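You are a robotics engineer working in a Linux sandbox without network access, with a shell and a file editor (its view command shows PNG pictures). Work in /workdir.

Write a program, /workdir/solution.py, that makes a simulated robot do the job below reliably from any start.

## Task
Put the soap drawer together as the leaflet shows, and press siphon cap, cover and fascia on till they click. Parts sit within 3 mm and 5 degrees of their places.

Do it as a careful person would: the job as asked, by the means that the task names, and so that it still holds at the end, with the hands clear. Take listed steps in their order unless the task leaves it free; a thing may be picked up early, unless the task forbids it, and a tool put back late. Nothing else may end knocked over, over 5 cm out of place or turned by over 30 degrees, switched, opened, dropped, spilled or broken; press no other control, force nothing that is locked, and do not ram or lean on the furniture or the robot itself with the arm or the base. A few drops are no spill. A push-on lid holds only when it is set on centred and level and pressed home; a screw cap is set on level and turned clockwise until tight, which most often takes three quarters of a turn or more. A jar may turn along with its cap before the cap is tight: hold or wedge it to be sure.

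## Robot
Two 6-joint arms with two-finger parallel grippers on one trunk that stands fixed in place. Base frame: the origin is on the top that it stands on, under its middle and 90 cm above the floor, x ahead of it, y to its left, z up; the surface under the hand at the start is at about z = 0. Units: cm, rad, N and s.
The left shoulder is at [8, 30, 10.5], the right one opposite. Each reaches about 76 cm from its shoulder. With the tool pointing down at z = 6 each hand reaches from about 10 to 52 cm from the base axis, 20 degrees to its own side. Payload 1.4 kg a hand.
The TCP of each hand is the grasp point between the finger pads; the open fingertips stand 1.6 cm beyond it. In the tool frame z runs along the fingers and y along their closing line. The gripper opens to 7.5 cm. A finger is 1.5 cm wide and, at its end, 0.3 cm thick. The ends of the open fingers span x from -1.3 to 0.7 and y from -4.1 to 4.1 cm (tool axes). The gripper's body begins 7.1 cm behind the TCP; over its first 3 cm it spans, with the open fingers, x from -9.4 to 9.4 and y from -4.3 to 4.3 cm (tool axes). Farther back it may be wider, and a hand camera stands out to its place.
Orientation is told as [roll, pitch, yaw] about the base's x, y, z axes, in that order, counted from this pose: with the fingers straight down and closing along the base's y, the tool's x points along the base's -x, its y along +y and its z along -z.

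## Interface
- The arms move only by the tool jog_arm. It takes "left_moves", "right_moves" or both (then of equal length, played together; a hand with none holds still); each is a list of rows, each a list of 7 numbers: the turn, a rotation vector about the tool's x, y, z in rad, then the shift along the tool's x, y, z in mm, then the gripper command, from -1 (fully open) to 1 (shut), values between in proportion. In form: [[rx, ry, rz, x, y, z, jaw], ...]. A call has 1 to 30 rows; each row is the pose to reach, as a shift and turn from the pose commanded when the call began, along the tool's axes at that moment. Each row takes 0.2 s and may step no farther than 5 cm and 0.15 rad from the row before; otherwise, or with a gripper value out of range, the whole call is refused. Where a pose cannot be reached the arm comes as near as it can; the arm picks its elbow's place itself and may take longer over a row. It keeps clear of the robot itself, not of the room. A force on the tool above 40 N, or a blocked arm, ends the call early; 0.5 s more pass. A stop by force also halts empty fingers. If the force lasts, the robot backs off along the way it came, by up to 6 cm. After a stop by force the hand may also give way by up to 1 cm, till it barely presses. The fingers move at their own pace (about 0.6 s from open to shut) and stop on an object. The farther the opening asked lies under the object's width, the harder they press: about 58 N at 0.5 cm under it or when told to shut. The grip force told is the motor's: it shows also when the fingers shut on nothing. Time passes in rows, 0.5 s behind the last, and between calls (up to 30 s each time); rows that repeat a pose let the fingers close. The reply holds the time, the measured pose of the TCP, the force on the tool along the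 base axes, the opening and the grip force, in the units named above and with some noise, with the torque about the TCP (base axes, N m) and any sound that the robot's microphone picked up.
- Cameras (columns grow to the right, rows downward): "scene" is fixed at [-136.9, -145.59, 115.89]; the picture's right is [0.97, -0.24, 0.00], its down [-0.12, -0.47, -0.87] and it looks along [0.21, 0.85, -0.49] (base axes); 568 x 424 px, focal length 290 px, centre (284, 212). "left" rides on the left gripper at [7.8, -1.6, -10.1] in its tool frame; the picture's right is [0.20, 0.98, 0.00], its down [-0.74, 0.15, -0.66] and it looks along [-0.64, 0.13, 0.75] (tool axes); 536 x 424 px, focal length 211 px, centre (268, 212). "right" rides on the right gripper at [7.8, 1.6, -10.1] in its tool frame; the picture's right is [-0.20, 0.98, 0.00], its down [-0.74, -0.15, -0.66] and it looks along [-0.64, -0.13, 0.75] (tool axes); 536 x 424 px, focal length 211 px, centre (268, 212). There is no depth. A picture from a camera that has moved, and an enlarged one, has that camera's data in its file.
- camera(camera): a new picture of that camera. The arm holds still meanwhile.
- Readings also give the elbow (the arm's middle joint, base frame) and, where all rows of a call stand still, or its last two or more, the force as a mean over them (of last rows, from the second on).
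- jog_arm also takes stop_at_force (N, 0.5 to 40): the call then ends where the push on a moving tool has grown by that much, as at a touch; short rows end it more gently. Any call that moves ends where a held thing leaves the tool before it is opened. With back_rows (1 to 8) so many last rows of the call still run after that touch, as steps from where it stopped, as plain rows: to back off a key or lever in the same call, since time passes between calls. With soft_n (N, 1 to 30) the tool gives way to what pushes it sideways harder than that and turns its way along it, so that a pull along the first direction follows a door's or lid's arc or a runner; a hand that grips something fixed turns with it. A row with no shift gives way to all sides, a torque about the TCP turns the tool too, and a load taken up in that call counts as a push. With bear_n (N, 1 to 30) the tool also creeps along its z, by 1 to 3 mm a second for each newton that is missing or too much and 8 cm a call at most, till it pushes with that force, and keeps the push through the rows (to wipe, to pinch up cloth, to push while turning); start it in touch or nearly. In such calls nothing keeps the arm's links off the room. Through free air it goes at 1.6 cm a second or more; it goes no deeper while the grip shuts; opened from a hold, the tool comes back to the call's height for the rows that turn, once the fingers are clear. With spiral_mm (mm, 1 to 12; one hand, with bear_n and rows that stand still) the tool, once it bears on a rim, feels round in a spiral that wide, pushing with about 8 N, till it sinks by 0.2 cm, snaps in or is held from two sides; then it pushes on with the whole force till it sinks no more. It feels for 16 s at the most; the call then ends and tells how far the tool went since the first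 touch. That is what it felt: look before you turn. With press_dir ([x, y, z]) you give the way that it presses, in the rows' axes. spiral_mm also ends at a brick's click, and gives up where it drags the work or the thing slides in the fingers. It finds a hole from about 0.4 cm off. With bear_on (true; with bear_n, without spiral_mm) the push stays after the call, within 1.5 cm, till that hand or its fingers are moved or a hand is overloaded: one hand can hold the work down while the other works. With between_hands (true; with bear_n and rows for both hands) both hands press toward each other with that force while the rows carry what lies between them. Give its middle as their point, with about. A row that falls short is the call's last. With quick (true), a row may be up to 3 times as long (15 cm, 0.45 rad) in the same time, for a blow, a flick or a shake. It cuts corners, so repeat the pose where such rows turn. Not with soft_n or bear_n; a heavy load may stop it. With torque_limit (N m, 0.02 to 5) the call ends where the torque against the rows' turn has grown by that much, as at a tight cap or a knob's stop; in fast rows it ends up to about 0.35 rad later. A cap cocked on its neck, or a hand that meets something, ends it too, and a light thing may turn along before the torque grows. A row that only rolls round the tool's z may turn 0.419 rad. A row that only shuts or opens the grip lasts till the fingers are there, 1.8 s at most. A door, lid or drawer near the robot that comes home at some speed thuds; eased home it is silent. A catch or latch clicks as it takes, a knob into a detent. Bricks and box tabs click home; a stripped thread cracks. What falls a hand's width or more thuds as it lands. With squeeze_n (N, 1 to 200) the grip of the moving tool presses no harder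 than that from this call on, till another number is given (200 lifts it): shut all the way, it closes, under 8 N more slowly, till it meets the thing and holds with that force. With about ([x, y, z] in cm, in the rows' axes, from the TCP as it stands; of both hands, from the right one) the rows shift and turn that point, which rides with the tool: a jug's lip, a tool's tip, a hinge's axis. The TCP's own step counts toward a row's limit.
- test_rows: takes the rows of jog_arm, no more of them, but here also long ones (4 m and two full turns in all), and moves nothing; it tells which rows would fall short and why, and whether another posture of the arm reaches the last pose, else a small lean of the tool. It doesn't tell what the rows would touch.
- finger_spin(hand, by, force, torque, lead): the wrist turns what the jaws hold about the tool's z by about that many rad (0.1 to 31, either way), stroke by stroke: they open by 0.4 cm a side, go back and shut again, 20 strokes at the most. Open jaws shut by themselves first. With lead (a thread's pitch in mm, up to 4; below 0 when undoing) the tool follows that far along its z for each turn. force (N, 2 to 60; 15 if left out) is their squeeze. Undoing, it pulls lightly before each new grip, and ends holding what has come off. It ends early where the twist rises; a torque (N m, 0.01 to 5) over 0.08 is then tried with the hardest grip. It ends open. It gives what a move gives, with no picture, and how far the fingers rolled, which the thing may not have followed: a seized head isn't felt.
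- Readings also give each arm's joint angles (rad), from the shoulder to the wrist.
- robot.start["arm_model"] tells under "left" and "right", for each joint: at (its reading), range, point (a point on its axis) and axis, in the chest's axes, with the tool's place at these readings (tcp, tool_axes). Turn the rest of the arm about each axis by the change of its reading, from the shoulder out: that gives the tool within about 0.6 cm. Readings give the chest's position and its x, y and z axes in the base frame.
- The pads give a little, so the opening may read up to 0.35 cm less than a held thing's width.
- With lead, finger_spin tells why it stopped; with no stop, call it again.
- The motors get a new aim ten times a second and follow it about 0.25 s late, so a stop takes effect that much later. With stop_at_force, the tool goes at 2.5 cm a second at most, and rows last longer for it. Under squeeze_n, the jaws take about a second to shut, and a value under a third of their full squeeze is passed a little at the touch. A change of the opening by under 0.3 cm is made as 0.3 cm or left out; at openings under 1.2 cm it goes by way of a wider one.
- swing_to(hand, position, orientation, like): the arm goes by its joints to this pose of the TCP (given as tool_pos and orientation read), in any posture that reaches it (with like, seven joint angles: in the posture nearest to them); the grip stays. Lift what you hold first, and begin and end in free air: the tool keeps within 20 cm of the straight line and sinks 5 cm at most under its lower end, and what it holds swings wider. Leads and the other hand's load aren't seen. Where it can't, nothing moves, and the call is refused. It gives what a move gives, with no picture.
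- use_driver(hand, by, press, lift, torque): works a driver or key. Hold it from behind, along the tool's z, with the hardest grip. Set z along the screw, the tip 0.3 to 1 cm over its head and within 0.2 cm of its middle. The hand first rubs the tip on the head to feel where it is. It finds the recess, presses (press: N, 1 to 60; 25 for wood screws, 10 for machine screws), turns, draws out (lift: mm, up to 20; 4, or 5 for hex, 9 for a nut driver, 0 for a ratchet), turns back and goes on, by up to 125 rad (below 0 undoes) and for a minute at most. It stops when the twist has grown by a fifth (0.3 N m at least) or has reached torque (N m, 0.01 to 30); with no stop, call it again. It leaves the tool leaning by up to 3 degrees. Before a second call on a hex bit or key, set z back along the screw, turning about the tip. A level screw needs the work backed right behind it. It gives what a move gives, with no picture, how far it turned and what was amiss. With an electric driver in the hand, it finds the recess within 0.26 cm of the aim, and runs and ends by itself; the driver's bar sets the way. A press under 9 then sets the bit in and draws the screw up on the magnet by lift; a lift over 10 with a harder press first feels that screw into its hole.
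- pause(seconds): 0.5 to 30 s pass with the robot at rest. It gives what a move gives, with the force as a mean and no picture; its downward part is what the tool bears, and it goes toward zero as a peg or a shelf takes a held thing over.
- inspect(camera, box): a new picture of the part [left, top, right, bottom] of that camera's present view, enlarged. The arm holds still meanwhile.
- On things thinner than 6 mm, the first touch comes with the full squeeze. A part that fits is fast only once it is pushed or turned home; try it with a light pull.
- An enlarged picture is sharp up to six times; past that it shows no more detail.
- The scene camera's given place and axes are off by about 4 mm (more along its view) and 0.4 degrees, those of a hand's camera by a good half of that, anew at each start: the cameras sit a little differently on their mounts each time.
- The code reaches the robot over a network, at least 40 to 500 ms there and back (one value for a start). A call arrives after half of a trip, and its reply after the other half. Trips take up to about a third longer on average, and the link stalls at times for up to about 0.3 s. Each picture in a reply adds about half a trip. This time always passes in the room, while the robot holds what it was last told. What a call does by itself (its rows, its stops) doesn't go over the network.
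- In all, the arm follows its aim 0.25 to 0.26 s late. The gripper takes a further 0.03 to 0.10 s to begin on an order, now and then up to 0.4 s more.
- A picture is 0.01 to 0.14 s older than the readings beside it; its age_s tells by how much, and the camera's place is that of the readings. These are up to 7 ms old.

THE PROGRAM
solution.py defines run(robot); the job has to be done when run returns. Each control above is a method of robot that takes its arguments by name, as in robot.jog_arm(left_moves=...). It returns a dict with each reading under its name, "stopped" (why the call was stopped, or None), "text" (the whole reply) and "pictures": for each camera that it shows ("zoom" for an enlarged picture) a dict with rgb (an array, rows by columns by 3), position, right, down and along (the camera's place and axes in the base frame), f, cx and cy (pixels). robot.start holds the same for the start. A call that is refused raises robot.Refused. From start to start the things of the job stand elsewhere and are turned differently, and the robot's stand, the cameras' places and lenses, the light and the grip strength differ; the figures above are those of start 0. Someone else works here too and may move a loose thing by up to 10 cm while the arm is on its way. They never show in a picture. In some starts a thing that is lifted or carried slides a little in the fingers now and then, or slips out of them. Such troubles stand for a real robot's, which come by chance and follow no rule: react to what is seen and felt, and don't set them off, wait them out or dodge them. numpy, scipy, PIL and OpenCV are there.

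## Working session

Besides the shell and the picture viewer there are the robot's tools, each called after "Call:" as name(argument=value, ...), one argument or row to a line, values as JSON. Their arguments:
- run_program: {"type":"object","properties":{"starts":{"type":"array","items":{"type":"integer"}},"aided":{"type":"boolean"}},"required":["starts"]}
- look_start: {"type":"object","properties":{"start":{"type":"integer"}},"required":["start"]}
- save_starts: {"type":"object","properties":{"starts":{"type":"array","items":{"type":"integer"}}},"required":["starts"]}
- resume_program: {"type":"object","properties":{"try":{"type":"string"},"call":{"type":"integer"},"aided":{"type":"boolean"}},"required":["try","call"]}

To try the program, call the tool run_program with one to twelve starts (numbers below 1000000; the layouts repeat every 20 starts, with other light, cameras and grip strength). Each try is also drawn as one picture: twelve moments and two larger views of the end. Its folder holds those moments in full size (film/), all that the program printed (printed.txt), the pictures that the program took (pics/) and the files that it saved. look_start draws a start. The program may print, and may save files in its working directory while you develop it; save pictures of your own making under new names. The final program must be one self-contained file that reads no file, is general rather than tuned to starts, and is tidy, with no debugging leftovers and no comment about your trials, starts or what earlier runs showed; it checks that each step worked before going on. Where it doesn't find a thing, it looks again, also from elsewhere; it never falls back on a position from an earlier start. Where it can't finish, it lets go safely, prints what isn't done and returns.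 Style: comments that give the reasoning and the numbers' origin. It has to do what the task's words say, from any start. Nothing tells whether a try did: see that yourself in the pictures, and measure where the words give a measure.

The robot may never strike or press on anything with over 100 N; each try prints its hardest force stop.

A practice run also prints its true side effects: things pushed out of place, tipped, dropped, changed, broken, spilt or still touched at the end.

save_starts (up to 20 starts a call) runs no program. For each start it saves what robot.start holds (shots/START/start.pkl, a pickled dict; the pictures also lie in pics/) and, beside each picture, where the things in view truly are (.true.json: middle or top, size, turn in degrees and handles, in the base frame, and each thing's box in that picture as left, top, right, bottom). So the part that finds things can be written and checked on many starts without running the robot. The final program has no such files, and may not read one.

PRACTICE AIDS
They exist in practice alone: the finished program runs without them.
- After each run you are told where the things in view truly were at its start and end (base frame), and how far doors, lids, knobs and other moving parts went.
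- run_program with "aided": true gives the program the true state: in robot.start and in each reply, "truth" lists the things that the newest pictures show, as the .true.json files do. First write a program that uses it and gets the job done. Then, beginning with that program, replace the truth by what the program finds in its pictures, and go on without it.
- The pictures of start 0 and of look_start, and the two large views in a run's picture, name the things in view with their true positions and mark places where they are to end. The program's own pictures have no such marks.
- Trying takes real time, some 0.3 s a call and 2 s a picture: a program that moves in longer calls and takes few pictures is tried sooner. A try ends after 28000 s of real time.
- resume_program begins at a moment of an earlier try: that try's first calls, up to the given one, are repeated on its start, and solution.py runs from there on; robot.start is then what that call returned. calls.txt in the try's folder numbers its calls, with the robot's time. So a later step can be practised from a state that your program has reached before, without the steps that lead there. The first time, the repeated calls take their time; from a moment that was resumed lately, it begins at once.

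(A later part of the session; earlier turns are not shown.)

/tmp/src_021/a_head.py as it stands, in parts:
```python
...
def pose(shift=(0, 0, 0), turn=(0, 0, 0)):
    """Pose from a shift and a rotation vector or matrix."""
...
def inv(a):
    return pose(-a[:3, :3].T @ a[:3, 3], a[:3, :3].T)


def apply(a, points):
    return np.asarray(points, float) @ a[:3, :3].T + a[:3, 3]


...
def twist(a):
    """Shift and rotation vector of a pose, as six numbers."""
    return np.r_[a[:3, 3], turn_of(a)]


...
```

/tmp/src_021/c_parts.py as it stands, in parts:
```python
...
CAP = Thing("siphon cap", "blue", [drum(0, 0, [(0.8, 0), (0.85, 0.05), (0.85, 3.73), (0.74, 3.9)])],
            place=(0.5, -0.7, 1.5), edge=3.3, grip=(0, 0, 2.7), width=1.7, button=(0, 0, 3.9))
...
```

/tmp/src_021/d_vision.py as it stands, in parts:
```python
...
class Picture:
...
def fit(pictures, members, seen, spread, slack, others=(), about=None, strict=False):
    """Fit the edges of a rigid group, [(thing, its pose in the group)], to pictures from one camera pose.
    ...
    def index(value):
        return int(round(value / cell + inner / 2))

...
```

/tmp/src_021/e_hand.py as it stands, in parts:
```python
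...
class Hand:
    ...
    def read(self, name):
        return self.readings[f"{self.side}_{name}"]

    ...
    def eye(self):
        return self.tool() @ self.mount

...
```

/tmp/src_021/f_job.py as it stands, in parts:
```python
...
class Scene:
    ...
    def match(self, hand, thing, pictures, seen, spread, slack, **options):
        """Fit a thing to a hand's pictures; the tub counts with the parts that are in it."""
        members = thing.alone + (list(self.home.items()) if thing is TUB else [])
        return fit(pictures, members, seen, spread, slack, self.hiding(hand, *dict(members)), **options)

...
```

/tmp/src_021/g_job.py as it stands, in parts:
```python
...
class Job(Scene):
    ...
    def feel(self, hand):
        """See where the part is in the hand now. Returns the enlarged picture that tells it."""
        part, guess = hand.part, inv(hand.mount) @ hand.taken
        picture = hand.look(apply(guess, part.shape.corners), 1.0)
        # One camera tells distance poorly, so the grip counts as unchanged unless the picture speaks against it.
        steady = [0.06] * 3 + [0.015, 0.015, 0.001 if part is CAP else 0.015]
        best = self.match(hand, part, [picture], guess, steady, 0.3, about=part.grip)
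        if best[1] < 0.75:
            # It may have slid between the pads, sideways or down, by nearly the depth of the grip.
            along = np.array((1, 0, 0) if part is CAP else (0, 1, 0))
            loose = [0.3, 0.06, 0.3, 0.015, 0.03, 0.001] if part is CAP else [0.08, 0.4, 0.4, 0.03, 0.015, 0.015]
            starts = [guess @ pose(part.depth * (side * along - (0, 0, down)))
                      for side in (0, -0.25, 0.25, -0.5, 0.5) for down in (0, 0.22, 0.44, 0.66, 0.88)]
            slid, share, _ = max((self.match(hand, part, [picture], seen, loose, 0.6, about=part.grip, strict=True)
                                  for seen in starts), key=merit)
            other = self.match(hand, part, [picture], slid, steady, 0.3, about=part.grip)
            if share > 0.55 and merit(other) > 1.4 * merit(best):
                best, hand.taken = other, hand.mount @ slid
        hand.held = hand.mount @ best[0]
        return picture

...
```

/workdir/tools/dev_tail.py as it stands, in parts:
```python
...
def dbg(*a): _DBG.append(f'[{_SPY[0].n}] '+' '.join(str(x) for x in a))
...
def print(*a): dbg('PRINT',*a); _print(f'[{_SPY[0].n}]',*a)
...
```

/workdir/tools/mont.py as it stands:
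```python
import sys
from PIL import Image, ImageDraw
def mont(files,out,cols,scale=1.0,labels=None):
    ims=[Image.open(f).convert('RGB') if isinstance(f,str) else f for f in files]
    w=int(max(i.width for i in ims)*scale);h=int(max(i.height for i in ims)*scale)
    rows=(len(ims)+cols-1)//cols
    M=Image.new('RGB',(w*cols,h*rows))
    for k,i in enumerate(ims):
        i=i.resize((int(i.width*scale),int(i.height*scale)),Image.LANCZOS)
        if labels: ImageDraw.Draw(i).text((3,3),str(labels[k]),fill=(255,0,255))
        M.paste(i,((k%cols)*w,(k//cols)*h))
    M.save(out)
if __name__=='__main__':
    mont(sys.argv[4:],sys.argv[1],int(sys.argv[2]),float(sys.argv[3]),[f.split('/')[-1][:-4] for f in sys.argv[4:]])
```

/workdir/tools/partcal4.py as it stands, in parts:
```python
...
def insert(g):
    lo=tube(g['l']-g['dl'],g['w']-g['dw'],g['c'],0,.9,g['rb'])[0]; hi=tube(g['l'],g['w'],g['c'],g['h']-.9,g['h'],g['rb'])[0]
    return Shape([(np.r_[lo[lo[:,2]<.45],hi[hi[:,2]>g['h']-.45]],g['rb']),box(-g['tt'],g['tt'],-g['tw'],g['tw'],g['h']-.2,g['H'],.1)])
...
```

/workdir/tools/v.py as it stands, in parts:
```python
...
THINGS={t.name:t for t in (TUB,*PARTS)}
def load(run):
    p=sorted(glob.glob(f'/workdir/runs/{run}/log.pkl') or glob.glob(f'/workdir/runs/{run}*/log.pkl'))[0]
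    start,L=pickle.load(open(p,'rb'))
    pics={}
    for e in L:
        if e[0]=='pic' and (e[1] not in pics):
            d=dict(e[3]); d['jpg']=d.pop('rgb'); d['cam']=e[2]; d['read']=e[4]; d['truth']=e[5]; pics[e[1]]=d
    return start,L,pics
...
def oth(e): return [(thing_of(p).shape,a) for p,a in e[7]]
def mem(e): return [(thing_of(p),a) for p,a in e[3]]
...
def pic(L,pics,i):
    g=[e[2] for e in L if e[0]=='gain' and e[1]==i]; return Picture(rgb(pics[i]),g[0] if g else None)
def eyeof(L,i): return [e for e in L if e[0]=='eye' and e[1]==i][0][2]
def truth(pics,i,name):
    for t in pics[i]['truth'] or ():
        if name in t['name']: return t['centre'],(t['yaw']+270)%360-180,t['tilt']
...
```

Call:
run_program(
  starts=[3,9,26],
  aided=true,
)

```text
start 3: the program ran to its end; ended at 1332 s after 675 calls; force stops 0; side effects: none; picture: runs/024_start3/film.png
truly, at the start (base frame, cm): soap drawer tub middle [28.5, 16.9, 4.1], turned -90.0 degrees; liquid gate middle [24.6, 36.9, 4.3], turned -90.0 degrees; bleach insert middle [30.8, -14.1, 4.2], turned -90.0 degrees; siphon cap middle [34.7, 34.0, 2.9], turned -90.0 degrees; softener cover middle [28.8, -21.6, 2.2], turned -90.0 degrees; drawer fascia middle [30.6, 48.4, 4.6], turned -90.0 degrees; steamer switch middle [50.0, -30.7, 5.6], turned to -0.0 degrees (shut 0.0, open 50.0); steamer lid middle [50.0, -36.7, 15.5], turned to -0.0 degrees (shut 0.0, open 95.0); garment steamer middle [47.2, -40.4, 11.8], turned -90.0 degrees; leaflet middle [54.0, -7.8, 13.7], turned -90.0 degrees; clothes brush middle [26.0, 66.0, 1.8], turned -176.0 degrees; starch trigger middle [40.4, 65.4, 18.1], turned to -0.0 degrees (shut 0.0, open 20.0); starch spray bottle middle [43.9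, 66.0, 11.6], turned -170.0 degrees; lint roller middle [22.0, -40.0, 2.6], turned -85.0 degrees; green project board middle [28.7, 16.9, 1.1], turned -90.0 degrees; garment steamer cord middle [63.1, -43.5, 3.8]
truly, at the end (base frame, cm): soap drawer tub middle [28.5, 17.0, 4.1], turned -90.0 degrees; liquid gate middle [21.3, 36.2, 1.9], turned -90.0 degrees; bleach insert middle [30.8, -14.1, 4.2], turned -90.0 degrees; softener cover middle [25.7, 16.3, 8.0], turned -90.0 degrees; drawer fascia middle [30.6, 48.4, 4.6], turned -90.0 degrees; lint roller middle [22.0, -40.0, 2.6], turned -85.0 degrees; garment steamer middle [47.2, -40.4, 11.8], turned -90.0 degrees; steamer lid middle [50.0, -36.7, 15.5], turned to -0.0 degrees (shut 0.0, open 95.0); steamer switch middle [50.0, -30.7, 5.6], turned to -0.0 degrees (shut 0.0, open 50.0); clothes brush middle [26.0, 66.0, 1.8], turned -176.0 degrees; starch spray bottle middle [43.9, 66.0, 11.6], turned -170.0 degrees; green project board middle [28.7, 16.9, 1.1], turned -90.0 degrees; iron heat dial middle [57.5, 33.5, 7.9], turned to 0.0 degrees (shut 0.0, open 270.0); iron middle [57.5, 35.0, 7.6], turned -90.0 degrees; leaflet middle [54.0, -7.8, 13.7], turned -90.0 degrees; kitchen scale middle [28.0, -66.0, 0.9], turned -90.0 degrees
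truly, parts that move: steamer switch turns from 0 (shut) to 50 (open) degrees: -0 at the start, -0 to -0 on the way, -0 at the end; steamer lid turns from 0 (shut) to 95 (open) degrees: -0 at the start, -0 to -0 on the way, -0 at the end; starch trigger turns from 0 (shut) to 20 (open) degrees: -0 at the start, -0 to -0 on the way, -0 at the end; iron heat dial turns from 0 (shut) to 270 (open) degrees: 0 at the start, 0 to 0 on the way, 0 at the end; steam button slides from 0 (shut) to 3 (open) mm: -0 at the start, -0 to -0 on the way, -0 at the end; stain remover trigger turns from 0 (shut) to 20 (open) degrees: -0 at the start, -0 to -0 on the way, -0 at the end; kitchen scale tare button slides from 0 (shut) to 2 (open) mm: -0 at the start, -0 to -0 on the way, -0 at the end
[183] Mishap: the liquid gate slipped out of the left hand.
[227] Mishap: the liquid gate is nowhere to be seen.
[273] Mishap: the liquid gate is nowhere to be seen.
[318] Mishap: the liquid gate is nowhere to be seen.
[363] Mishap: the liquid gate is nowhere to be seen.
[408] Mishap: the liquid gate is nowhere to be seen.
[451] Mishap: the liquid gate is nowhere to be seen.
[496] Mishap: the liquid gate is nowhere to be seen.
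[540] Mishap: the liquid gate is nowhere to be seen.
[583] Mishap: the liquid gate is nowhere to be seen.
[629] Mishap: the liquid gate is nowhere to be seen.
[674] Mishap: the liquid gate is nowhere to be seen.
[674] Stopped: the liquid gate can't be fitted.
[675] Not done: liquid gate, bleach insert, drawer fascia.
{'slid': 0, 'lower': 2, 'stage': 1}

start 9: the program ran to its end; ended at 540 s after 510 calls; force stops 0; side effects: none; picture: runs/024_start9/film.png
truly, at the start (base frame, cm): soap drawer tub middle [32.5, 17.0, 4.1], turned -89.0 degrees; liquid gate middle [28.4, 36.9, 4.3], turned -89.0 degrees; bleach insert middle [35.3, -13.9, 4.2], turned -89.0 degrees; siphon cap middle [38.4, 34.1, 2.9], turned -89.0 degrees; softener cover middle [33.4, -21.5, 2.2], turned -89.0 degrees; drawer fascia middle [34.2, 48.5, 4.6], turned -89.0 degrees; green project board middle [32.7, 17.0, 1.1], turned -89.0 degrees; steamer switch middle [55.0, -30.7, 5.6], turned to -0.0 degrees (shut 0.0, open 50.0); garment steamer middle [52.2, -40.4, 11.8], turned -90.0 degrees; steamer lid middle [55.0, -36.7, 15.5], turned to -0.0 degrees (shut 0.0, open 95.0); iron heat dial middle [62.5, 33.5, 7.9], turned to 0.0 degrees (shut 0.0, open 270.0); leaflet middle [59.0, -7.8, 13.7], turned -90.0 degrees; iron middle [62.5, 35.0, 7.6], turned -90.0 degrees; lint roller middle [27.0, -40.0, 2.6], turned -85.0 degrees; steam button middle [55.0, -45.2, 15.2], slid to -0.0 (shut 0.0, open 0.3); starch spray bottle middle [48.9, 66.0, 11.6], turned -170.0 degrees
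truly, at the end (base frame, cm): soap drawer tub middle [32.6, 17.1, 4.1], turned -89.0 degrees; liquid gate middle [37.6, 21.5, 5.6], turned -89.0 degrees; bleach insert middle [27.8, 11.9, 5.5], turned -89.0 degrees; softener cover middle [29.8, 16.3, 8.0], turned -89.0 degrees; drawer fascia middle [22.5, 16.9, 5.9], turned -89.0 degrees; lint roller middle [27.0, -40.0, 2.6], turned -85.0 degrees; clothes brush middle [31.0, 66.0, 1.8], turned -176.0 degrees; garment steamer middle [52.2, -40.4, 11.8], turned -90.0 degrees; green project board middle [32.7, 17.0, 1.1], turned -89.0 degrees; steamer switch middle [55.0, -30.7, 5.6], turned to -0.0 degrees (shut 0.0, open 50.0); kitchen scale middle [33.0, -66.0, 0.9], turned -90.0 degrees; iron middle [62.5, 35.0, 7.6], turned -90.0 degrees; leaflet middle [59.0, -7.8, 13.7], turned -90.0 degrees
truly, parts that move: steamer switch turns from 0 (shut) to 50 (open) degrees: -0 at the start, -0 to -0 on the way, -0 at the end; steamer lid turns from 0 (shut) to 95 (open) degrees: -0 at the start, -0 to -0 on the way, -0 at the end; iron heat dial turns from 0 (shut) to 270 (open) degrees: 0 at the start, 0 to 0 on the way, 0 at the end; steam button slides from 0 (shut) to 3 (open) mm: -0 at the start, -0 to -0 on the way, -0 at the end; stain remover trigger turns from 0 (shut) to 20 (open) degrees: -0 at the start, -0 to -0 on the way, -0 at the end; starch trigger turns from 0 (shut) to 20 (open) degrees: -0 at the start, -0 to -0 on the way, -0 at the end
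[174] Mishap: the liquid gate slipped out of the left hand.
[262] Mishap: the bleach insert is not where it was.
[438] Mishap: the drawer fascia does not go in.
[510] The drawer is together; cap, cover and fascia have clicked.
{'slid': 6, 'lower': 8, 'stage': 3}

start 26: the program ran to its end; ended at 463 s after 442 calls; force stops 0; side effects: none; picture: runs/024_start26/film.png
truly, at the start (base frame, cm): soap drawer tub middle [33.1, 16.5, 4.1], turned -91.0 degrees; liquid gate middle [29.8, 36.6, 4.3], turned -91.0 degrees; bleach insert middle [34.5, -14.5, 4.2], turned -91.0 degrees; siphon cap middle [39.7, 33.4, 2.9], turned -91.0 degrees; softener cover middle [32.3, -22.0, 2.2], turned -91.0 degrees; drawer fascia middle [36.0, 48.0, 4.6], turned -91.0 degrees; green project board middle [33.3, 16.5, 1.1], turned -91.0 degrees; steamer switch middle [55.0, -30.7, 5.6], turned to -0.0 degrees (shut 0.0, open 50.0); garment steamer middle [52.2, -40.4, 11.8], turned -90.0 degrees; steamer lid middle [55.0, -36.7, 15.5], turned to -0.0 degrees (shut 0.0, open 95.0); iron heat dial middle [62.5, 33.5, 7.9], turned to 0.0 degrees (shut 0.0, open 270.0); leaflet middle [59.0, -7.8, 13.7], turned -90.0 degrees; iron middle [62.5, 35.0, 7.6], turned -90.0 degrees; lint roller middle [27.0, -40.0, 2.6], turned -85.0 degrees; steam button middle [55.0, -45.2, 15.2], slid to -0.0 (shut 0.0, open 0.3); garment steamer cord middle [68.1, -43.5, 3.8]
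truly, at the end (base frame, cm): soap drawer tub middle [33.2, 16.5, 4.1], turned -91.0 degrees; liquid gate middle [38.4, 20.8, 5.6], turned -91.0 degrees; bleach insert middle [28.1, 11.6, 5.5], turned -91.0 degrees; softener cover middle [30.3, 15.9, 8.0], turned -91.0 degrees; drawer fascia middle [23.1, 16.8, 5.9], turned -91.0 degrees; lint roller middle [27.0, -40.0, 2.6], turned -85.0 degrees; clothes brush middle [31.0, 66.0, 1.8], turned -176.0 degrees; garment steamer middle [52.2, -40.4, 11.8], turned -90.0 degrees; steamer lid middle [55.0, -36.7, 15.5], turned to -0.0 degrees (shut 0.0, open 95.0); steamer switch middle [55.0, -30.7, 5.6], turned to -0.0 degrees (shut 0.0, open 50.0); green project board middle [33.3, 16.5, 1.1], turned -91.0 degrees; starch spray bottle middle [48.9, 66.0, 11.6], turned -170.0 degrees; leaflet middle [59.0, -7.8, 13.7], turned -90.0 degrees; iron middle [62.5, 35.0, 7.6], turned -90.0 degrees; kitchen scale middle [33.0, -66.0, 0.9], turned -90.0 degrees
truly, parts that move: steamer switch turns from 0 (shut) to 50 (open) degrees: -0 at the start, -0 to -0 on the way, -0 at the end; steamer lid turns from 0 (shut) to 95 (open) degrees: -0 at the start, -0 to -0 on the way, -0 at the end; iron heat dial turns from 0 (shut) to 270 (open) degrees: 0 at the start, 0 to 0 on the way, 0 at the end; steam button slides from 0 (shut) to 3 (open) mm: -0 at the start, -0 to -0 on the way, -0 at the end; stain remover trigger turns from 0 (shut) to 20 (open) degrees: -0 at the start, -0 to -0 on the way, -0 at the end; starch trigger turns from 0 (shut) to 20 (open) degrees: -0 at the start, -0 to -0 on the way, -0 at the end
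[58] Mishap: the siphon cap slipped out of the left hand.
[211] Mishap: the liquid gate slipped out of the left hand.
[269] Mishap: the bleach insert is not where it was.
[442] The drawer is together; cap, cover and fascia have clicked.
{'slid': 1, 'lower': 6, 'stage': 2}
```

```bash
cd /workdir && grep -n "fascia" runs/024_start9/dbg.txt | grep -v "fit " | cut -d: -f2- | sed 's/drawer fascia //' | cut -c1-215
```

```text
[328] PLAN left [ 0.   -0.11  5.64 -2.14 -2.14 -0.16] None from [33.78 48.73  0.9   0.    0.    0.02]
[340] GRIP 2.17 held vs plan [-0.05 -0.04  0.01  0.01  0.01 -0.  ] [33.8, 48.4, 6.3] y1 t1
[344] OFF mm [ 4.59 -0.91 87.06] deg [-5.01 -6.71 -0.3 ] F [1.0, 0.0, -0.4] true [22.5, 16.9, 15.0] y1 t8 [32.5, 17.1, 4.1] y1 t0
[347] OFF mm [-2.05 -3.62 62.89] deg [ 1.15 -0.52  0.47] F [-0.5, 0.7, -1.8] true [22.3, 16.5, 12.6] y1 t2 [32.5, 17.1, 4.1] y1 t0
[349] SLID [ 0.26  1.04 -0.09 -0.   -0.05  0.  ] true [22.1, 16.8, 12.3] y1 t1 est [22.5  18.44 12.13]
[350] OFF mm [-0.23  9.79 59.95] deg [ 0.19 -3.09  0.07] F [1.0, -0.6, 0.1] true [22.1, 16.8, 12.3] y1 t1 [32.5, 17.1, 4.1] y1 t0
[352] SLID [ 0.01 -1.02 -0.04  0.02 -0.    0.  ] true [22.1, 16.0, 10.9] y1 t3 est [22.47 16.58 10.66]
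[353] OFF mm [-1.38 -7.65 45.69] deg [ 0.91 -0.14 -0.01] F [-1.0, -0.5, -0.5] true [22.1, 16.0, 10.9] y1 t3 [32.5, 17.1, 4.1] y1 t0
[356] OFF mm [-0.86 -2.95 38.71] deg [ 1.09 -0.06  0.2 ] F [0.3, -1.5, -0.8] true [22.2, 16.5, 10.3] y1 t4 [32.5, 17.1, 4.1] y1 t0
[359] OFF mm [ 2.7  -0.89 39.95] deg [ 0.48  0.22 -0.01] F [1.5, -1.1, -0.4] true [22.4, 16.7, 10.4] y1 t3 [32.5, 17.1, 4.1] y1 t0
[362] OFF mm [-1.01  1.65 39.46] deg [ 0.79 -0.13  0.2 ] F [0.2, -1.0, 0.0] true [22.2, 17.0, 10.3] y1 t3 [32.5, 17.1, 4.1] y1 t0
[365] OFF mm [-1.09  1.49 39.32] deg [ 0.72 -0.22  0.21] F [-0.7, 0.5, -1.0] true [22.2, 17.0, 10.4] y1 t3 [32.5, 17.1, 4.1] y1 t0
[368] OFF mm [ 2.74 -0.65 41.42] deg [0.26 0.07 0.1 ] F [-0.1, 0.1, -0.5] true [22.4, 16.7, 10.5] y1 t3 [32.5, 17.1, 4.1] y1 t0
[373] OFF mm [-2.01  0.16 31.97] deg [ 0.94 -0.43  0.32] F [0.6, 0.3, 0.2] true [22.1, 16.8, 9.6] y1 t3 [32.5, 17.1, 4.1] y1 t0
[376] OFF mm [-1.78  0.01 31.79] deg [ 0.92 -0.51  0.28] F [-0.3, 0.8, 0.9] true [22.2, 16.8, 9.6] y1 t3 [32.5, 17.1, 4.1] y1 t0
[379] OFF mm [-1.33 -0.08 31.82] deg [ 0.78 -0.47  0.22] F [1.2, -0.7, 7.8] true [22.2, 16.8, 9.6] y1 t3 [32.5, 17.1, 4.1] y1 t0
[379] LOWERED 3.18
[382] OFF mm [-0.64 -0.26 42.43] deg [ 0.74 -0.09 -0.01] F [-1.7, 1.3, -2.8] true [22.2, 16.8, 10.6] y1 t3 [32.5, 17.1, 4.1] y1 t0
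[386] OFF mm [ 4.24 -4.67 91.58] deg [-6.74 -8.52 -0.44] F [0.4, -0.7, -0.1] true [22.1, 16.8, 15.5] y0 t8 [32.5, 17.1, 4.1] y1 t0
[399] OFF mm [ 7.99 -4.78 86.88] deg [-6.22 -7.61 -0.39] F [-0.1, -0.5, -1.4] true [22.5, 16.7, 15.0] y0 t7 [32.5, 17.1, 4.1] y1 t0
[402] OFF mm [ 0.22 -3.72 64.84] deg [-1.66 -2.38  0.14] F [-0.4, 0.2, -0.8] true [22.1, 16.6, 12.9] y1 t2 [32.5, 17.1, 4.1] y1 t0
[405] OFF mm [-3.84  1.4  59.65] deg [-0.67 -1.66  0.21] F [0.7, 0.2, 0.1] true [21.8, 17.0, 12.4] y1 t2 [32.5, 17.1, 4.1] y1 t0
[408] OFF mm [-2.89 -0.42 45.75] deg [-0.01 -0.24  0.03] F [-0.7, -0.1, -1.1] true [22.0, 16.8, 11.0] y1 t3 [32.5, 17.1, 4.1] y1 t0
[411] OFF mm [ 3.03 -0.4  40.86] deg [-0.48  0.32 -0.03] F [-0.2, 0.0, -1.0] true [22.5, 16.8, 10.4] y1 t3 [32.5, 17.1, 4.1] y1 t0
[414] OFF mm [ 2.91  0.3  39.85] deg [-0.33  0.45 -0.05] F [0.3, -0.1, -0.7] true [22.4, 16.9, 10.3] y1 t3 [32.5, 17.1, 4.1] y1 t0
[417] OFF mm [ 3.19  1.4  38.41] deg [-0.32  0.88 -0.1 ] F [0.6, -1.0, 0.1] true [22.3, 17.0, 10.2] y1 t4 [32.5, 17.1, 4.1] y1 t0
[420] OFF mm [-0.83  0.4  37.58] deg [-0.08  0.06  0.25] F [0.7, -0.8, -0.9] true [22.2, 16.9, 10.2] y1 t4 [32.5, 17.1, 4.1] y1 t0
[423] OFF mm [ 3.37 -0.17 41.09] deg [-0.45  0.79 -0.04] F [-0.7, 0.1, -1.9] true [22.3, 16.8, 10.4] y1 t3 [32.5, 17.1, 4.1] y1 t0
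[428] OFF mm [-1.59 -0.53 31.57] deg [ 0.14 -0.16  0.25] F [0.7, 0.3, 0.1] true [22.2, 16.8, 9.6] y1 t3 [32.5, 17.1, 4.1] y1 t0
[431] OFF mm [-1.32 -0.78 31.35] deg [ 0.06 -0.22  0.18] F [-1.2, -0.6, 0.9] true [22.2, 16.8, 9.5] y1 t3 [32.5, 17.1, 4.1] y1 t0
[434] OFF mm [-1.3  -0.21 31.36] deg [-0.04 -0.29  0.11] F [-0.3, -2.7, 5.6] true [22.2, 16.8, 9.5] y1 t3 [32.5, 17.1, 4.1] y1 t0
[434] LOWERED 3.14
[437] OFF mm [ 2.73 -0.51 44.21] deg [-0.13  0.14 -0.15] F [-1.0, 0.3, -1.2] true [22.3, 16.8, 10.8] y1 t3 [32.5, 17.1, 4.1] y1 t0
[438] PRINT Mishap: the does not go in.
[440] SLID [-0.25  0.01 -0.49  0.01  0.02  0.  ] true [27.3, -2.0, 6.3] y-46 t3 est [27.71 -1.6   6.9 ]
[445] PLAN left [-0.    0.05  5.6   2.22  2.22  0.  ] None from [27.82 -2.11  0.9   0.    0.   -0.8 ]
[457] GRIP 2.17 held vs plan [ 0.02 -0.1  -0.23 -0.    0.01 -0.  ] [27.5, -2.4, 6.7] y-46 t0
[460] OFF mm [-3.88  0.86 88.65] deg [-1.07 -2.44 -0.56] F [1.9, -0.3, -1.0] true [21.9, 17.0, 15.3] y0 t3 [32.5, 17.1, 4.1] y1 t0
[463] OFF mm [-1.85 -0.2  65.99] deg [ 0.17 -0.06  0.07] F [-0.2, -0.3, 0.3] true [22.3, 16.8, 13.0] y1 t1 [32.5, 17.1, 4.1] y1 t0
[466] OFF mm [-3.66  2.   58.13] deg [0.62 0.39 0.21] F [-0.2, 0.4, 0.1] true [22.1, 17.0, 12.2] y1 t0 [32.5, 17.1, 4.1] y1 t0
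[469] OFF mm [-1.99  0.06 46.94] deg [ 0.44 -0.36  0.37] F [0.7, 0.8, -0.3] true [22.2, 16.8, 11.0] y1 t0 [32.5, 17.1, 4.1] y1 t0
[472] OFF mm [-0.84 -1.29 40.61] deg [ 0.3  -0.02  0.26] F [0.3, 1.1, -0.1] true [22.3, 16.7, 10.4] y1 t1 [32.5, 17.1, 4.1] y1 t0
[475] OFF mm [-0.58 -0.61 39.65] deg [0.35 0.12 0.2 ] F [-0.5, -1.1, -0.5] true [22.4, 16.8, 10.3] y1 t0 [32.5, 17.1, 4.1] y1 t0
[478] OFF mm [-0.07  0.64 39.51] deg [0.42 0.41 0.39] F [0.2, -0.5, -0.4] true [22.5, 16.9, 10.3] y1 t0 [32.5, 17.1, 4.1] y1 t0
[483] OFF mm [ 0.17  0.21 32.51] deg [0.06 0.29 0.36] F [0.2, 0.8, -1.2] true [22.5, 16.9, 9.6] y1 t1 [32.5, 17.1, 4.1] y1 t0
[486] OFF mm [ 0.4   0.14 14.99] deg [0.17 0.19 0.4 ] F [1.1, 0.1, -0.2] true [22.5, 16.9, 7.8] y1 t1 [32.5, 17.1, 4.1] y1 t0
[489] OFF mm [ 0.21  0.93 12.05] deg [0.21 0.03 0.34] F [-1.1, 0.7, 1.1] true [22.4, 17.0, 7.5] y1 t0 [32.5, 17.1, 4.1] y1 t0
[492] OFF mm [ 0.18  1.05 12.11] deg [0.23 0.03 0.29] F [-0.8, -0.1, -0.9] true [22.4, 17.0, 7.5] y1 t0 [32.5, 17.1, 4.1] y1 t0
[495] OFF mm [ 0.23  1.12 11.87] deg [0.35 0.03 0.36] F [1.3, 0.4, 4.3] true [22.4, 17.0, 7.5] y1 t0 [32.5, 17.1, 4.1] y1 t0
[495] LOWERED 1.19
[500] SEAT True [ 0.32 -0.17  0.    0.    0.   -0.  ] [22.5, 16.9, 6.0] y1 t0 [32.6, 17.1, 4.1] y1 t0
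[510] PRINT The drawer is together; cap, cover and fascia have clicked.
```

```bash
cd /workdir && grep -E "^\[(340|343|346|349|352|355)\]" runs/024_start9/dbg.txt | grep "fit drawer" | sed 's/drawer fascia //' | awk 'NR<=3 || /slack 0.3/ || /share 0.[5-9]/' | cut -c1-150; python3 tools/v.py 024_start9 3 1.0 346 349 352; cat tools/feeltest.py
```

```text
[340]     fit [340] f=269 slack 0.3 share 0.86 n 111 moved mm [ 0.03 -0.22 -0.01] deg [ 0.38  0.74 -0.14]
[343]     fit [343] f=269 slack 0.3 share 0.83 n 106 moved mm [ 0.14 -0.14 -0.21] deg [ 0.29  0.8  -0.1 ]
[346]     fit [346] f=269 slack 0.3 share 0.77 n 96 moved mm [ 0.38 -0.18  0.01] deg [0.39 0.55 0.05]
[349]     fit [349] f=269 slack 0.3 share 0.67 n 84 moved mm [ 0.45 -0.16  0.12] deg [0.59 0.63 0.22]
[349]     fit [349] f=269 slack 0.6 share 0.65 n 80 moved mm [ 0.43 -0.28  0.56] deg [0.56 0.65 0.26]
[349]     fit [349] f=269 slack 0.6 share 0.70 n 85 moved mm [ 1.92 -0.3   7.32] deg [-0.2  -1.67  0.08]
[349]     fit [349] f=269 slack 0.6 share 0.68 n 85 moved mm [ 0.61  0.67 13.15] deg [1.94 0.7  0.35]
[349]     fit [349] f=269 slack 0.6 share 0.61 n 100 moved mm [2.7  1.92 6.61] deg [-0.   -2.8   0.07]
[349]     fit [349] f=269 slack 0.6 share 0.72 n 82 moved mm [ 0.28 -2.09  1.38] deg [-0.64  0.63  0.08]
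[349]     fit [349] f=269 slack 0.6 share 0.51 n 99 moved mm [ 2.6  -3.64  7.4 ] deg [-0.92 -2.84 -0.03]
[349]     fit [349] f=269 slack 0.3 share 0.80 n 106 moved mm [0.08 0.06 0.05] deg [ 0.09 -0.12  0.04]
[352]     fit [352] f=276 slack 0.3 share 0.36 n 107 moved mm [0.07 0.07 0.12] deg [ 0.23 -0.17  0.04]
[352]     fit [352] f=276 slack 0.6 share 0.80 n 104 moved mm [ 0.12 -1.62  7.09] deg [ 1.09 -0.13  0.12]
[352]     fit [352] f=276 slack 0.6 share 0.78 n 101 moved mm [ 0.17 -1.28 13.8 ] deg [ 1.64 -0.11  0.16]
[352]     fit [352] f=276 slack 0.6 share 0.55 n 83 moved mm [0.56 3.16 1.27] deg [0.13 0.18 0.05]
[352]     fit [352] f=276 slack 0.3 share 0.89 n 116 moved mm [-0.08  0.09 -0.03] deg [ 0.29 -0.04 -0.08]
[355]     fit [355] f=271 slack 0.3 share 0.89 n 112 moved mm [-0.04  0.04 -0.04] deg [ 0.18 -0.03 -0.06]
[346, 349, 352]
import sys,os,time; sys.path.insert(0,'/workdir/tools')
from v import *
from collections import defaultdict
from multiprocessing import Pool
def one(run):
    start,L,pics=load(run); out=[]; k=0; seen=set()
    for e in L:
        if e[0]=='fit' and e[11] is not None and e[6]==0.3 and e[1][0] not in seen:
            part=THINGS[e[2]]; i=e[1][0]; k+=1; seen.add(i)
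            p=pic(L,pics,i); guess=e[4]
            s=fit([p],mem(e),guess,e[5],0.3,oth(e),about=part.grip)
            if s[1]>0.75: out.append((run,i,part.name,s[1],s[2],None)); continue
            t=fit([p],mem(e),guess,e[5],0.3,oth(e),about=part.grip,strict=True)
            along, depth = np.array((1, 0, 0) if part is CAP else (0, 1, 0)), part.shape.high[2] - part.grip[2]
            slid = [0.3, 0.06, 0.3, 0.015, 0.03, 0.001] if part is CAP else [0.08, 0.4, 0.4, 0.03, 0.015, 0.015]
            starts = [guess @ pose(depth * (side * along - (0, 0, down))) for side in (0, -0.3, 0.3, -0.6, 0.6) for down in (0, 0.3, 0.6, 0.9)]
            b=max((fit([p],mem(e),g,slid,0.6,oth(e),about=part.grip,strict=True) for g in starts),key=merit)
            bl=fit([p],mem(e),b[0],e[5],0.3,oth(e),about=part.grip)
            tr=truth(pics,i,part.name); est=apply(eyeof(L,i)@guess,part.shape.middle)
            out.append((run,i,part.name,s[1],s[2],dict(t=t[1:],b=b[1:],bl=bl[1:],d=twist(inv(pose(part.grip))@inv(guess)@b[0]@pose(part.grip)),dz=None if tr is None else tr[0][2]-est[2],z=est[2])))
    return out
if __name__=='__main__':
    runs=[r for r in sorted(os.listdir('/workdir/runs')) if sys.argv[1]<=r and os.path.exists(f'/workdir/runs/{r}/log.pkl')]
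    t=time.time(); res=sum(Pool(2).map(one,runs),[]); print(time.time()-t)
    pickle.dump(res,open('/tmp/feel.pkl','wb'))
    for p in PARTS:
        s=np.array([r[3:5] for r in res if r[2]==p.name],float); print(p.name,len(s),'share pct',np.percentile(s[:,0],[1,5,25,50,75]),'n',np.percentile(s[:,1],[1,5,50]))
    seen=defaultdict(int)
    for r in res:
        d=r[5]
        if d and d['b'][0]*d['b'][1]>1.3*d['t'][0]*d['t'][1]:
            seen[r[0],r[2]]+=1
            if seen[r[0],r[2]]<=2: print(r[0],r[1],r[2][-6:],f"L {r[3]:.2f} {r[4]} S {d['t'][0]:.2f} {d['t'][1]} -> S {d['b'][0]:.2f} {d['b'][1]} L {d['bl'][0]:.2f} {d['bl'][1]}",d['d'][:3].round(2),'z',round(d['z'],1),'dz',None if d['dz'] is None else round(d['dz'],1))
```

View /workdir/view/a.png

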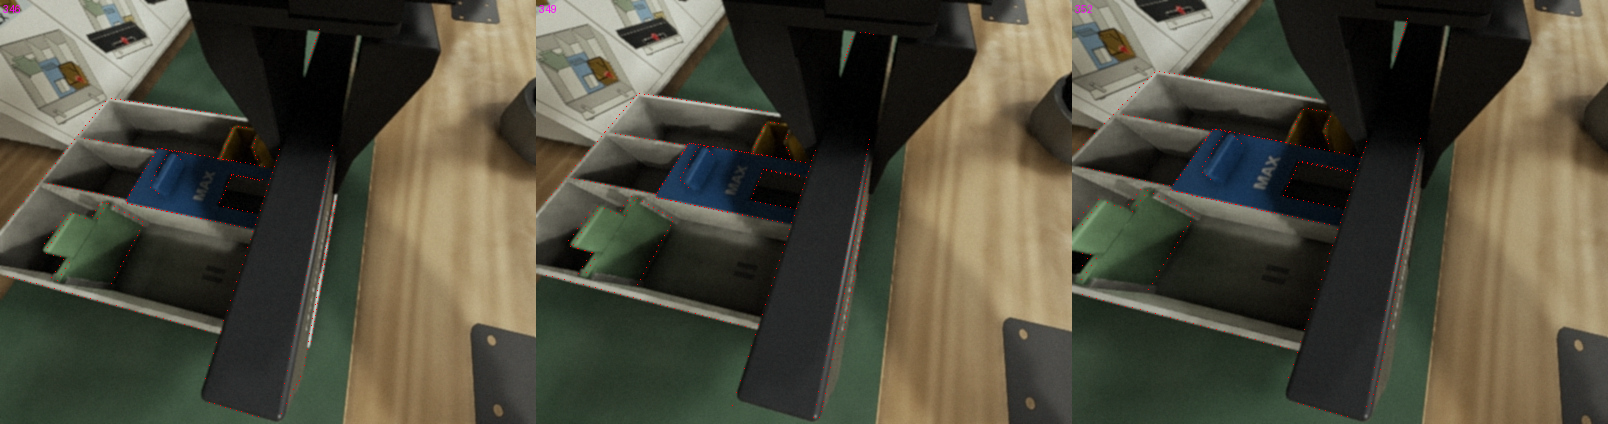

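```bash
cd /workdir && python3 - <<'E'
p='src/g_job.py'; s=open(p).read()
a=s.index("            # It may have slid between the pads"); b=s.index("            other = self.match(hand, part, [picture], slid")
new='''            # It may have slid between the pads by nearly the depth of the grip, but only in the pads' plane.
            free, grip = np.array((1, 0, 1, 0, 1, 0) if part is CAP else (0, 1, 1, 1, 0, 0)), pose(part.grip)
            loose = np.where(free, [0.4] * 3 + [0.03] * 3, steady)
            starts = [guess @ pose(part.depth * free[:3] * (side, side, -down))
                      for side in (0, -0.25, 0.25, -0.5, 0.5) for down in (0, 0.22, 0.44, 0.66, 0.88)]
            slid, share, _ = max((self.match(hand, part, [picture], seen, loose, 0.6, about=part.grip, strict=True)
                                  for seen in starts), key=merit)
            slid = guess @ grip @ pose(*np.split(free * twist(inv(guess @ grip) @ slid @ grip), 2)) @ inv(grip)
'''
open(p,'w').write(s[:a]+new+s[b:])
E
cat > tools/feel2.py <<'E'
import sys,os,time,re; sys.path.insert(0,'/workdir/tools')
from v import *
from multiprocessing import Pool
class H: pass
def one(run):
    start,L,pics=load(run); out=[]; seen=set()
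    old={int(m.group(1)):m.group(2) for m in re.finditer(r'\[(\d+)\] SLID [a-z ]+(\[.*?\])',open(f'/workdir/runs/{run}/dbg.txt').read())}
    for e in L:
        if e[0]=='fit' and e[11] is not None and e[6]==0.3 and e[1][0] not in seen:
            part=THINGS[e[2]]; i=e[1][0]; seen.add(i)
            if e[9][1]>=0.75: continue
            p=pic(L,pics,i); h=H(); h.part=part; h.mount=np.eye(4); h.taken=t0=e[4]; h.look=lambda *a: p
            j=H(); j.match=lambda hand,part,pictures,seen,spread,slack,**o: fit(pictures,mem(e),seen,spread,slack,oth(e),**o)
            Job.feel(j,h)
            new=None if h.taken is t0 else twist(inv(t0@pose(part.grip))@h.taken@pose(part.grip)).round(2)
            tr=truth(pics,i,part.name); E=eyeof(L,i)
            if new is not None or i in old:
                out.append(f"{run} {i} {part.name[-6:]} old {old.get(i)} new {new} | true-guess {None if tr is None else (tr[0]-apply(E@t0,part.shape.middle)).round(1)} t{tr and tr[2]}")
    return out
if __name__=='__main__':
    runs=[r for r in sorted(os.listdir('/workdir/runs')) if sys.argv[1]<=r and os.path.exists(f'/workdir/runs/{r}/log.pkl')]
    for l in sum(Pool(2).map(one,runs),[]): print(re.sub(' +',' ',l))
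E
time python3 tools/feel2.py 019
```

```text
019_start31 197 d gate old [-0.05 0.12 0.28 0.01 -0. 0. ] new [ 0. -0.05 0.07 0.01 -0. 0. ] | true-guess [1. 0.6 0. ] t1
019_start32 195 d gate old None new [-0. -0.02 0.14 0.01 -0. -0. ] | true-guess [ 0.8 -0.1 -0. ] t1
019_start32 198 d gate old [-0.01 -0.06 -0.03 0.01 -0. -0. ] new None | true-guess [ 0.9 -0.1 -0.1] t1
019_start32 253 insert old [-0.04 0.3 0.29 -0.07 -0.01 0. ] new [-0. 0.29 0.29 -0.06 0. -0. ] | true-guess [0.7 0.2 0.2] t1
019_start33 214 d gate old None new [ 0. -0.01 -0.14 -0. 0. 0. ] | true-guess [-0.1 0.2 -0.2] t1
019_start35 297 fascia old [ 0.03 -0.12 -0.36 0.03 0.02 -0. ] new [ 0. -0.25 0.08 0.01 0. 0. ] | true-guess [ 0.2 -0.5 -0.2] t1
019_start37 200 d gate old [-0.05 0.13 0.23 -0. -0.01 -0. ] new None | true-guess [ 0.5 -0.5 -0.1] t1
019_start37 333 fascia old [ 0.01 0.02 -0. -0.06 -0.01 0.01] new None | true-guess [ 0.6 -0.3 0.2] t7
019_start37 339 fascia old None new [ 0. -0.09 0.09 -0.06 0. 0. ] | true-guess [ 0.5 -0.6 0.1] t7
019_start37 343 fascia old [ 0.11 0.04 -0.31 -0.05 0.01 0.01] new None | true-guess [ 0.2 -0.5 0. ] t14
019_start38 178 d gate old [ 0.03 -0.04 0.14 0.03 0. -0. ] new None | true-guess [0.2 0.6 0.1] t0
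019_start38 303 fascia old [ 0.22 -0.04 -0.55 0.03 -0.03 -0. ] new None | true-guess [ 0.1 -0.2 -0.2] t0
019_start39 210 d gate old [ 0.06 -0.22 -0.45 0.01 0.01 -0.01] new [ 0. -0.15 -0.29 0. -0. 0. ] | true-guess [ 0.6 -0.6 -0. ] t1
019_start39 292 fascia old [ 0.05 0.05 -0.41 0.04 0.02 0. ] new [ 0. 0.05 -0.41 0.04 -0. -0. ] | true-guess [ 0.9 -0.4 -0.2] t0
019_start43 214 d gate old [-0.03 0.07 0.21 0.01 -0. -0. ] new [-0. 0.02 0.15 0.01 -0. 0. ] | true-guess [ 1.1 -0.1 -0. ] t0
019_start43 329 fascia old [-0.01 -0.07 0.12 0.03 0.01 0. ] new None | true-guess [ 1. -0.4 0. ] t1
020_start34 262 insert old [-0.02 0.16 0.4 -0.01 0.01 0. ] new [-0. 0.16 0.4 -0.01 0. -0. ] | true-guess [ 0.1 -0. 0.3] t2
020_start37 210 d gate old [-0.06 0.13 0.25 -0. -0.01 -0. ] new [-0. -0.08 -0.29 0.02 0. 0. ] | true-guess [ 0.5 -0.2 -0.1] t1
020_start37 311 fascia old [-0.18 -0.03 0.13 0. 0.03 -0. ] new [ 0. -0. 0.18 0.01 0. 0. ] | true-guess [ 0.8 -0.1 0.1] t2
020_start37 317 fascia old [ 0.23 -0.12 0.38 -0.01 -0.03 0. ] new None | true-guess [ 0.7 -0.1 0.2] t2
020_start41 226 d gate old None new [ 0. -0.18 0.04 0. 0. 0. ] | true-guess [ 0.1 -0.6 -0. ] t0
020_start42 311 fascia old [-0.01 0.1 -0.1 0.04 -0. 0. ] new [-0. 0.1 -0.48 0.05 -0. 0. ] | true-guess [-1.4 0.4 -0.1] t1
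020_start44 254 insert old [-0.03 0.17 0.46 -0. -0.01 0. ] new [ 0. 0.16 0.45 -0. 0. 0. ] | true-guess [-1.4 -0.3 0.1] t1
020_start45 316 fascia old [-0.06 -0.08 -0.9 0.04 0.02 0. ] new [-0. -0.08 -0.9 0.04 0. -0. ] | true-guess [ 0.7 -0.8 -1.3] t1
020_start46 285 insert old [-0.08 0.18 0.52 0. -0.01 0. ] new None | true-guess [-0.3 -0.5 0.2] t1
020_start46 318 fascia old None new [-0. 1.57 0.31 0.01 0. 0. ] | true-guess [-0.2 -0.8 0. ] t1
020_start46 321 fascia old None new [-0. 1.01 0. 0.02 0. 0. ] | true-guess [-0.3 -0.8 0.1] t1
020_start46 330 fascia old None new [ 0. 1.54 0.29 0.01 0. -0. ] | true-guess [-0.2 -0.9 0. ] t1
020_start47 324 fascia old [-0.02 -0.01 -0.22 0.03 0.01 0.01] new [-0. -0.01 -0.24 0.03 0. -0. ] | true-guess [-0.8 -0.3 0. ] t0
020_start48 210 d gate old [ 0.02 -0.12 -0.22 -0. -0. -0. ] new [-0. -0.1 -0.19 -0. -0. 0. ] | true-guess [ 0.8 -0.4 -0. ] t0
020_start48 274 insert old [-0.13 0.3 0.53 -0.01 -0.01 -0. ] new [ 0. 0.3 0.53 -0.01 -0. -0. ] | true-guess [ 0.9 -0.1 0.2] t2
020_start50 210 d gate old [-0. -0.02 0.01 -0.01 -0.02 0. ] new None | true-guess [ 0.6 -0.2 0. ] t0
022_start55 297 fascia old [ 0.08 0.7 -2.65 -0.01 -0.01 -0.01] new [-0. 0.7 -2.64 -0.01 -0. 0. ] | true-guess [ 0.2 0.3 -2.5] t8
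022_start59 271 insert old [ 0.1 -0.07 0.16 -0. 0. 0. ] new None | true-guess [ 0.6 -0.3 0.2] t0
023_start26 356 fascia old [ 0.02 0.01 -0.18 0.03 0. -0. ] new [ 0. 0.01 -0.18 0.03 -0. -0. ] | true-guess [-0.2 -0.7 -0.1] t1
023_start3 211 d gate old [-0.06 0.07 0.21 0.01 0. -0. ] new [-0. -0.2 -0.18 0.01 0. -0. ] | true-guess [ 1.4 -0.2 -0.2] t1
023_start3 280 insert old [-0.02 0.22 0.5 -0.01 0. 0. ] new None | true-guess [ 1.4 0.1 -0.3] t0
023_start3 364 fascia old [ 0.13 0.7 -2.46 -0. -0. 0. ] new [ 0. 0.7 -2.48 -0. 0. -0. ] | true-guess [ 1.6 0.7 -2.5] t8
023_start9 216 d gate old [-0.04 0.09 0.31 0.01 -0. 0. ] new None | true-guess [-0.1 -0.4 0. ] t1
023_start9 263 insert old [-0.02 0.31 0.3 -0.02 -0. -0. ] new [-0. 0.31 0.3 -0.02 0. 0. ] | true-guess [-0.2 -0.1 0.3] t1
024_start26 254 d gate old [-0.04 -0.1 0.13 0.01 -0. -0. ] new [ 0. -0.11 0.12 0. -0. 0. ] | true-guess [-0.2 -0.7 -0. ] t1
024_start9 214 d gate old [ 0.03 0.25 0.6 0.02 0. -0. ] new None | true-guess [-0.1 -0.1 0.8] t1
024_start9 227 d gate old [-0.06 0.16 -0.04 -0.03 -0. -0. ] new [-0. 0.12 -0.13 -0.03 -0. 0. ] | true-guess [-0.1 -0.2 -0.3] t1
024_start9 247 d gate old [-0.02 0.05 0.14 -0. -0. -0. ] new [ 0. 0.03 0.07 0. -0. -0. ] | true-guess [-0.1 -0.5 -0.2] t1
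024_start9 349 fascia old [ 0.26 1.04 -0.09 -0. -0.05 0. ] new None | true-guess [-0.1 -0.6 0.1] t1
024_start9 352 fascia old [ 0.01 -1.02 -0.04 0.02 -0. 0. ] new [ 0. -1.02 -0.04 0.02 -0. 0. ] | true-guess [-0.4 -1.6 0.2] t3
024_start9 440 fascia old [-0.25 0.01 -0.49 0.01 0.02 0. ] new [ 0. 0.14 -1.18 0. -0. 0. ] | true-guess [-0.6 -0.2 -1.1] t3
real	1m31.460s
user	2m53.217s
sys	0m0.662s
```

```bash
cd /workdir && grep -E "^\[(315|318|321|324)\]" runs/020_start46/dbg.txt | grep "fit drawer" | sed 's/drawer fascia //' | awk '/slack 0.3/ || /share 0.[6-9]/' | cut -c1-150; python3 tools/v.py 020_start46 3 1.0 315 318 321 raw
```

```text
[315]     fit [315] f=269 slack 0.3 share 0.46 n 102 moved mm [0.01 0.1  0.09] deg [ 0.5   0.94 -0.14]
[315]     fit [315] f=269 slack 0.3 share 0.47 n 100 moved mm [-0.01  0.14  0.01] deg [0.1  0.01 0.02]
[318]     fit [318] f=269 slack 0.3 share 0.46 n 103 moved mm [-0.    0.12  0.09] deg [ 0.5   0.94 -0.17]
[318]     fit [318] f=269 slack 0.3 share 0.47 n 104 moved mm [-0.02  0.    0.06] deg [0.02 0.03 0.  ]
[321]     fit [321] f=269 slack 0.3 share 0.46 n 104 moved mm [0.08 0.14 0.03] deg [ 0.58  0.86 -0.14]
[321]     fit [321] f=269 slack 0.3 share 0.51 n 103 moved mm [ 0.01 -0.03  0.04] deg [0.06 0.01 0.03]
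[324]     fit [324] f=269 slack 0.3 share 0.46 n 103 moved mm [-0.    0.11  0.08] deg [ 0.44  0.94 -0.19]
[324]     fit [324] f=269 slack 0.3 share 0.47 n 105 moved mm [-0.02 -0.02  0.09] deg [0.   0.03 0.01]
[315, 318, 321]
```

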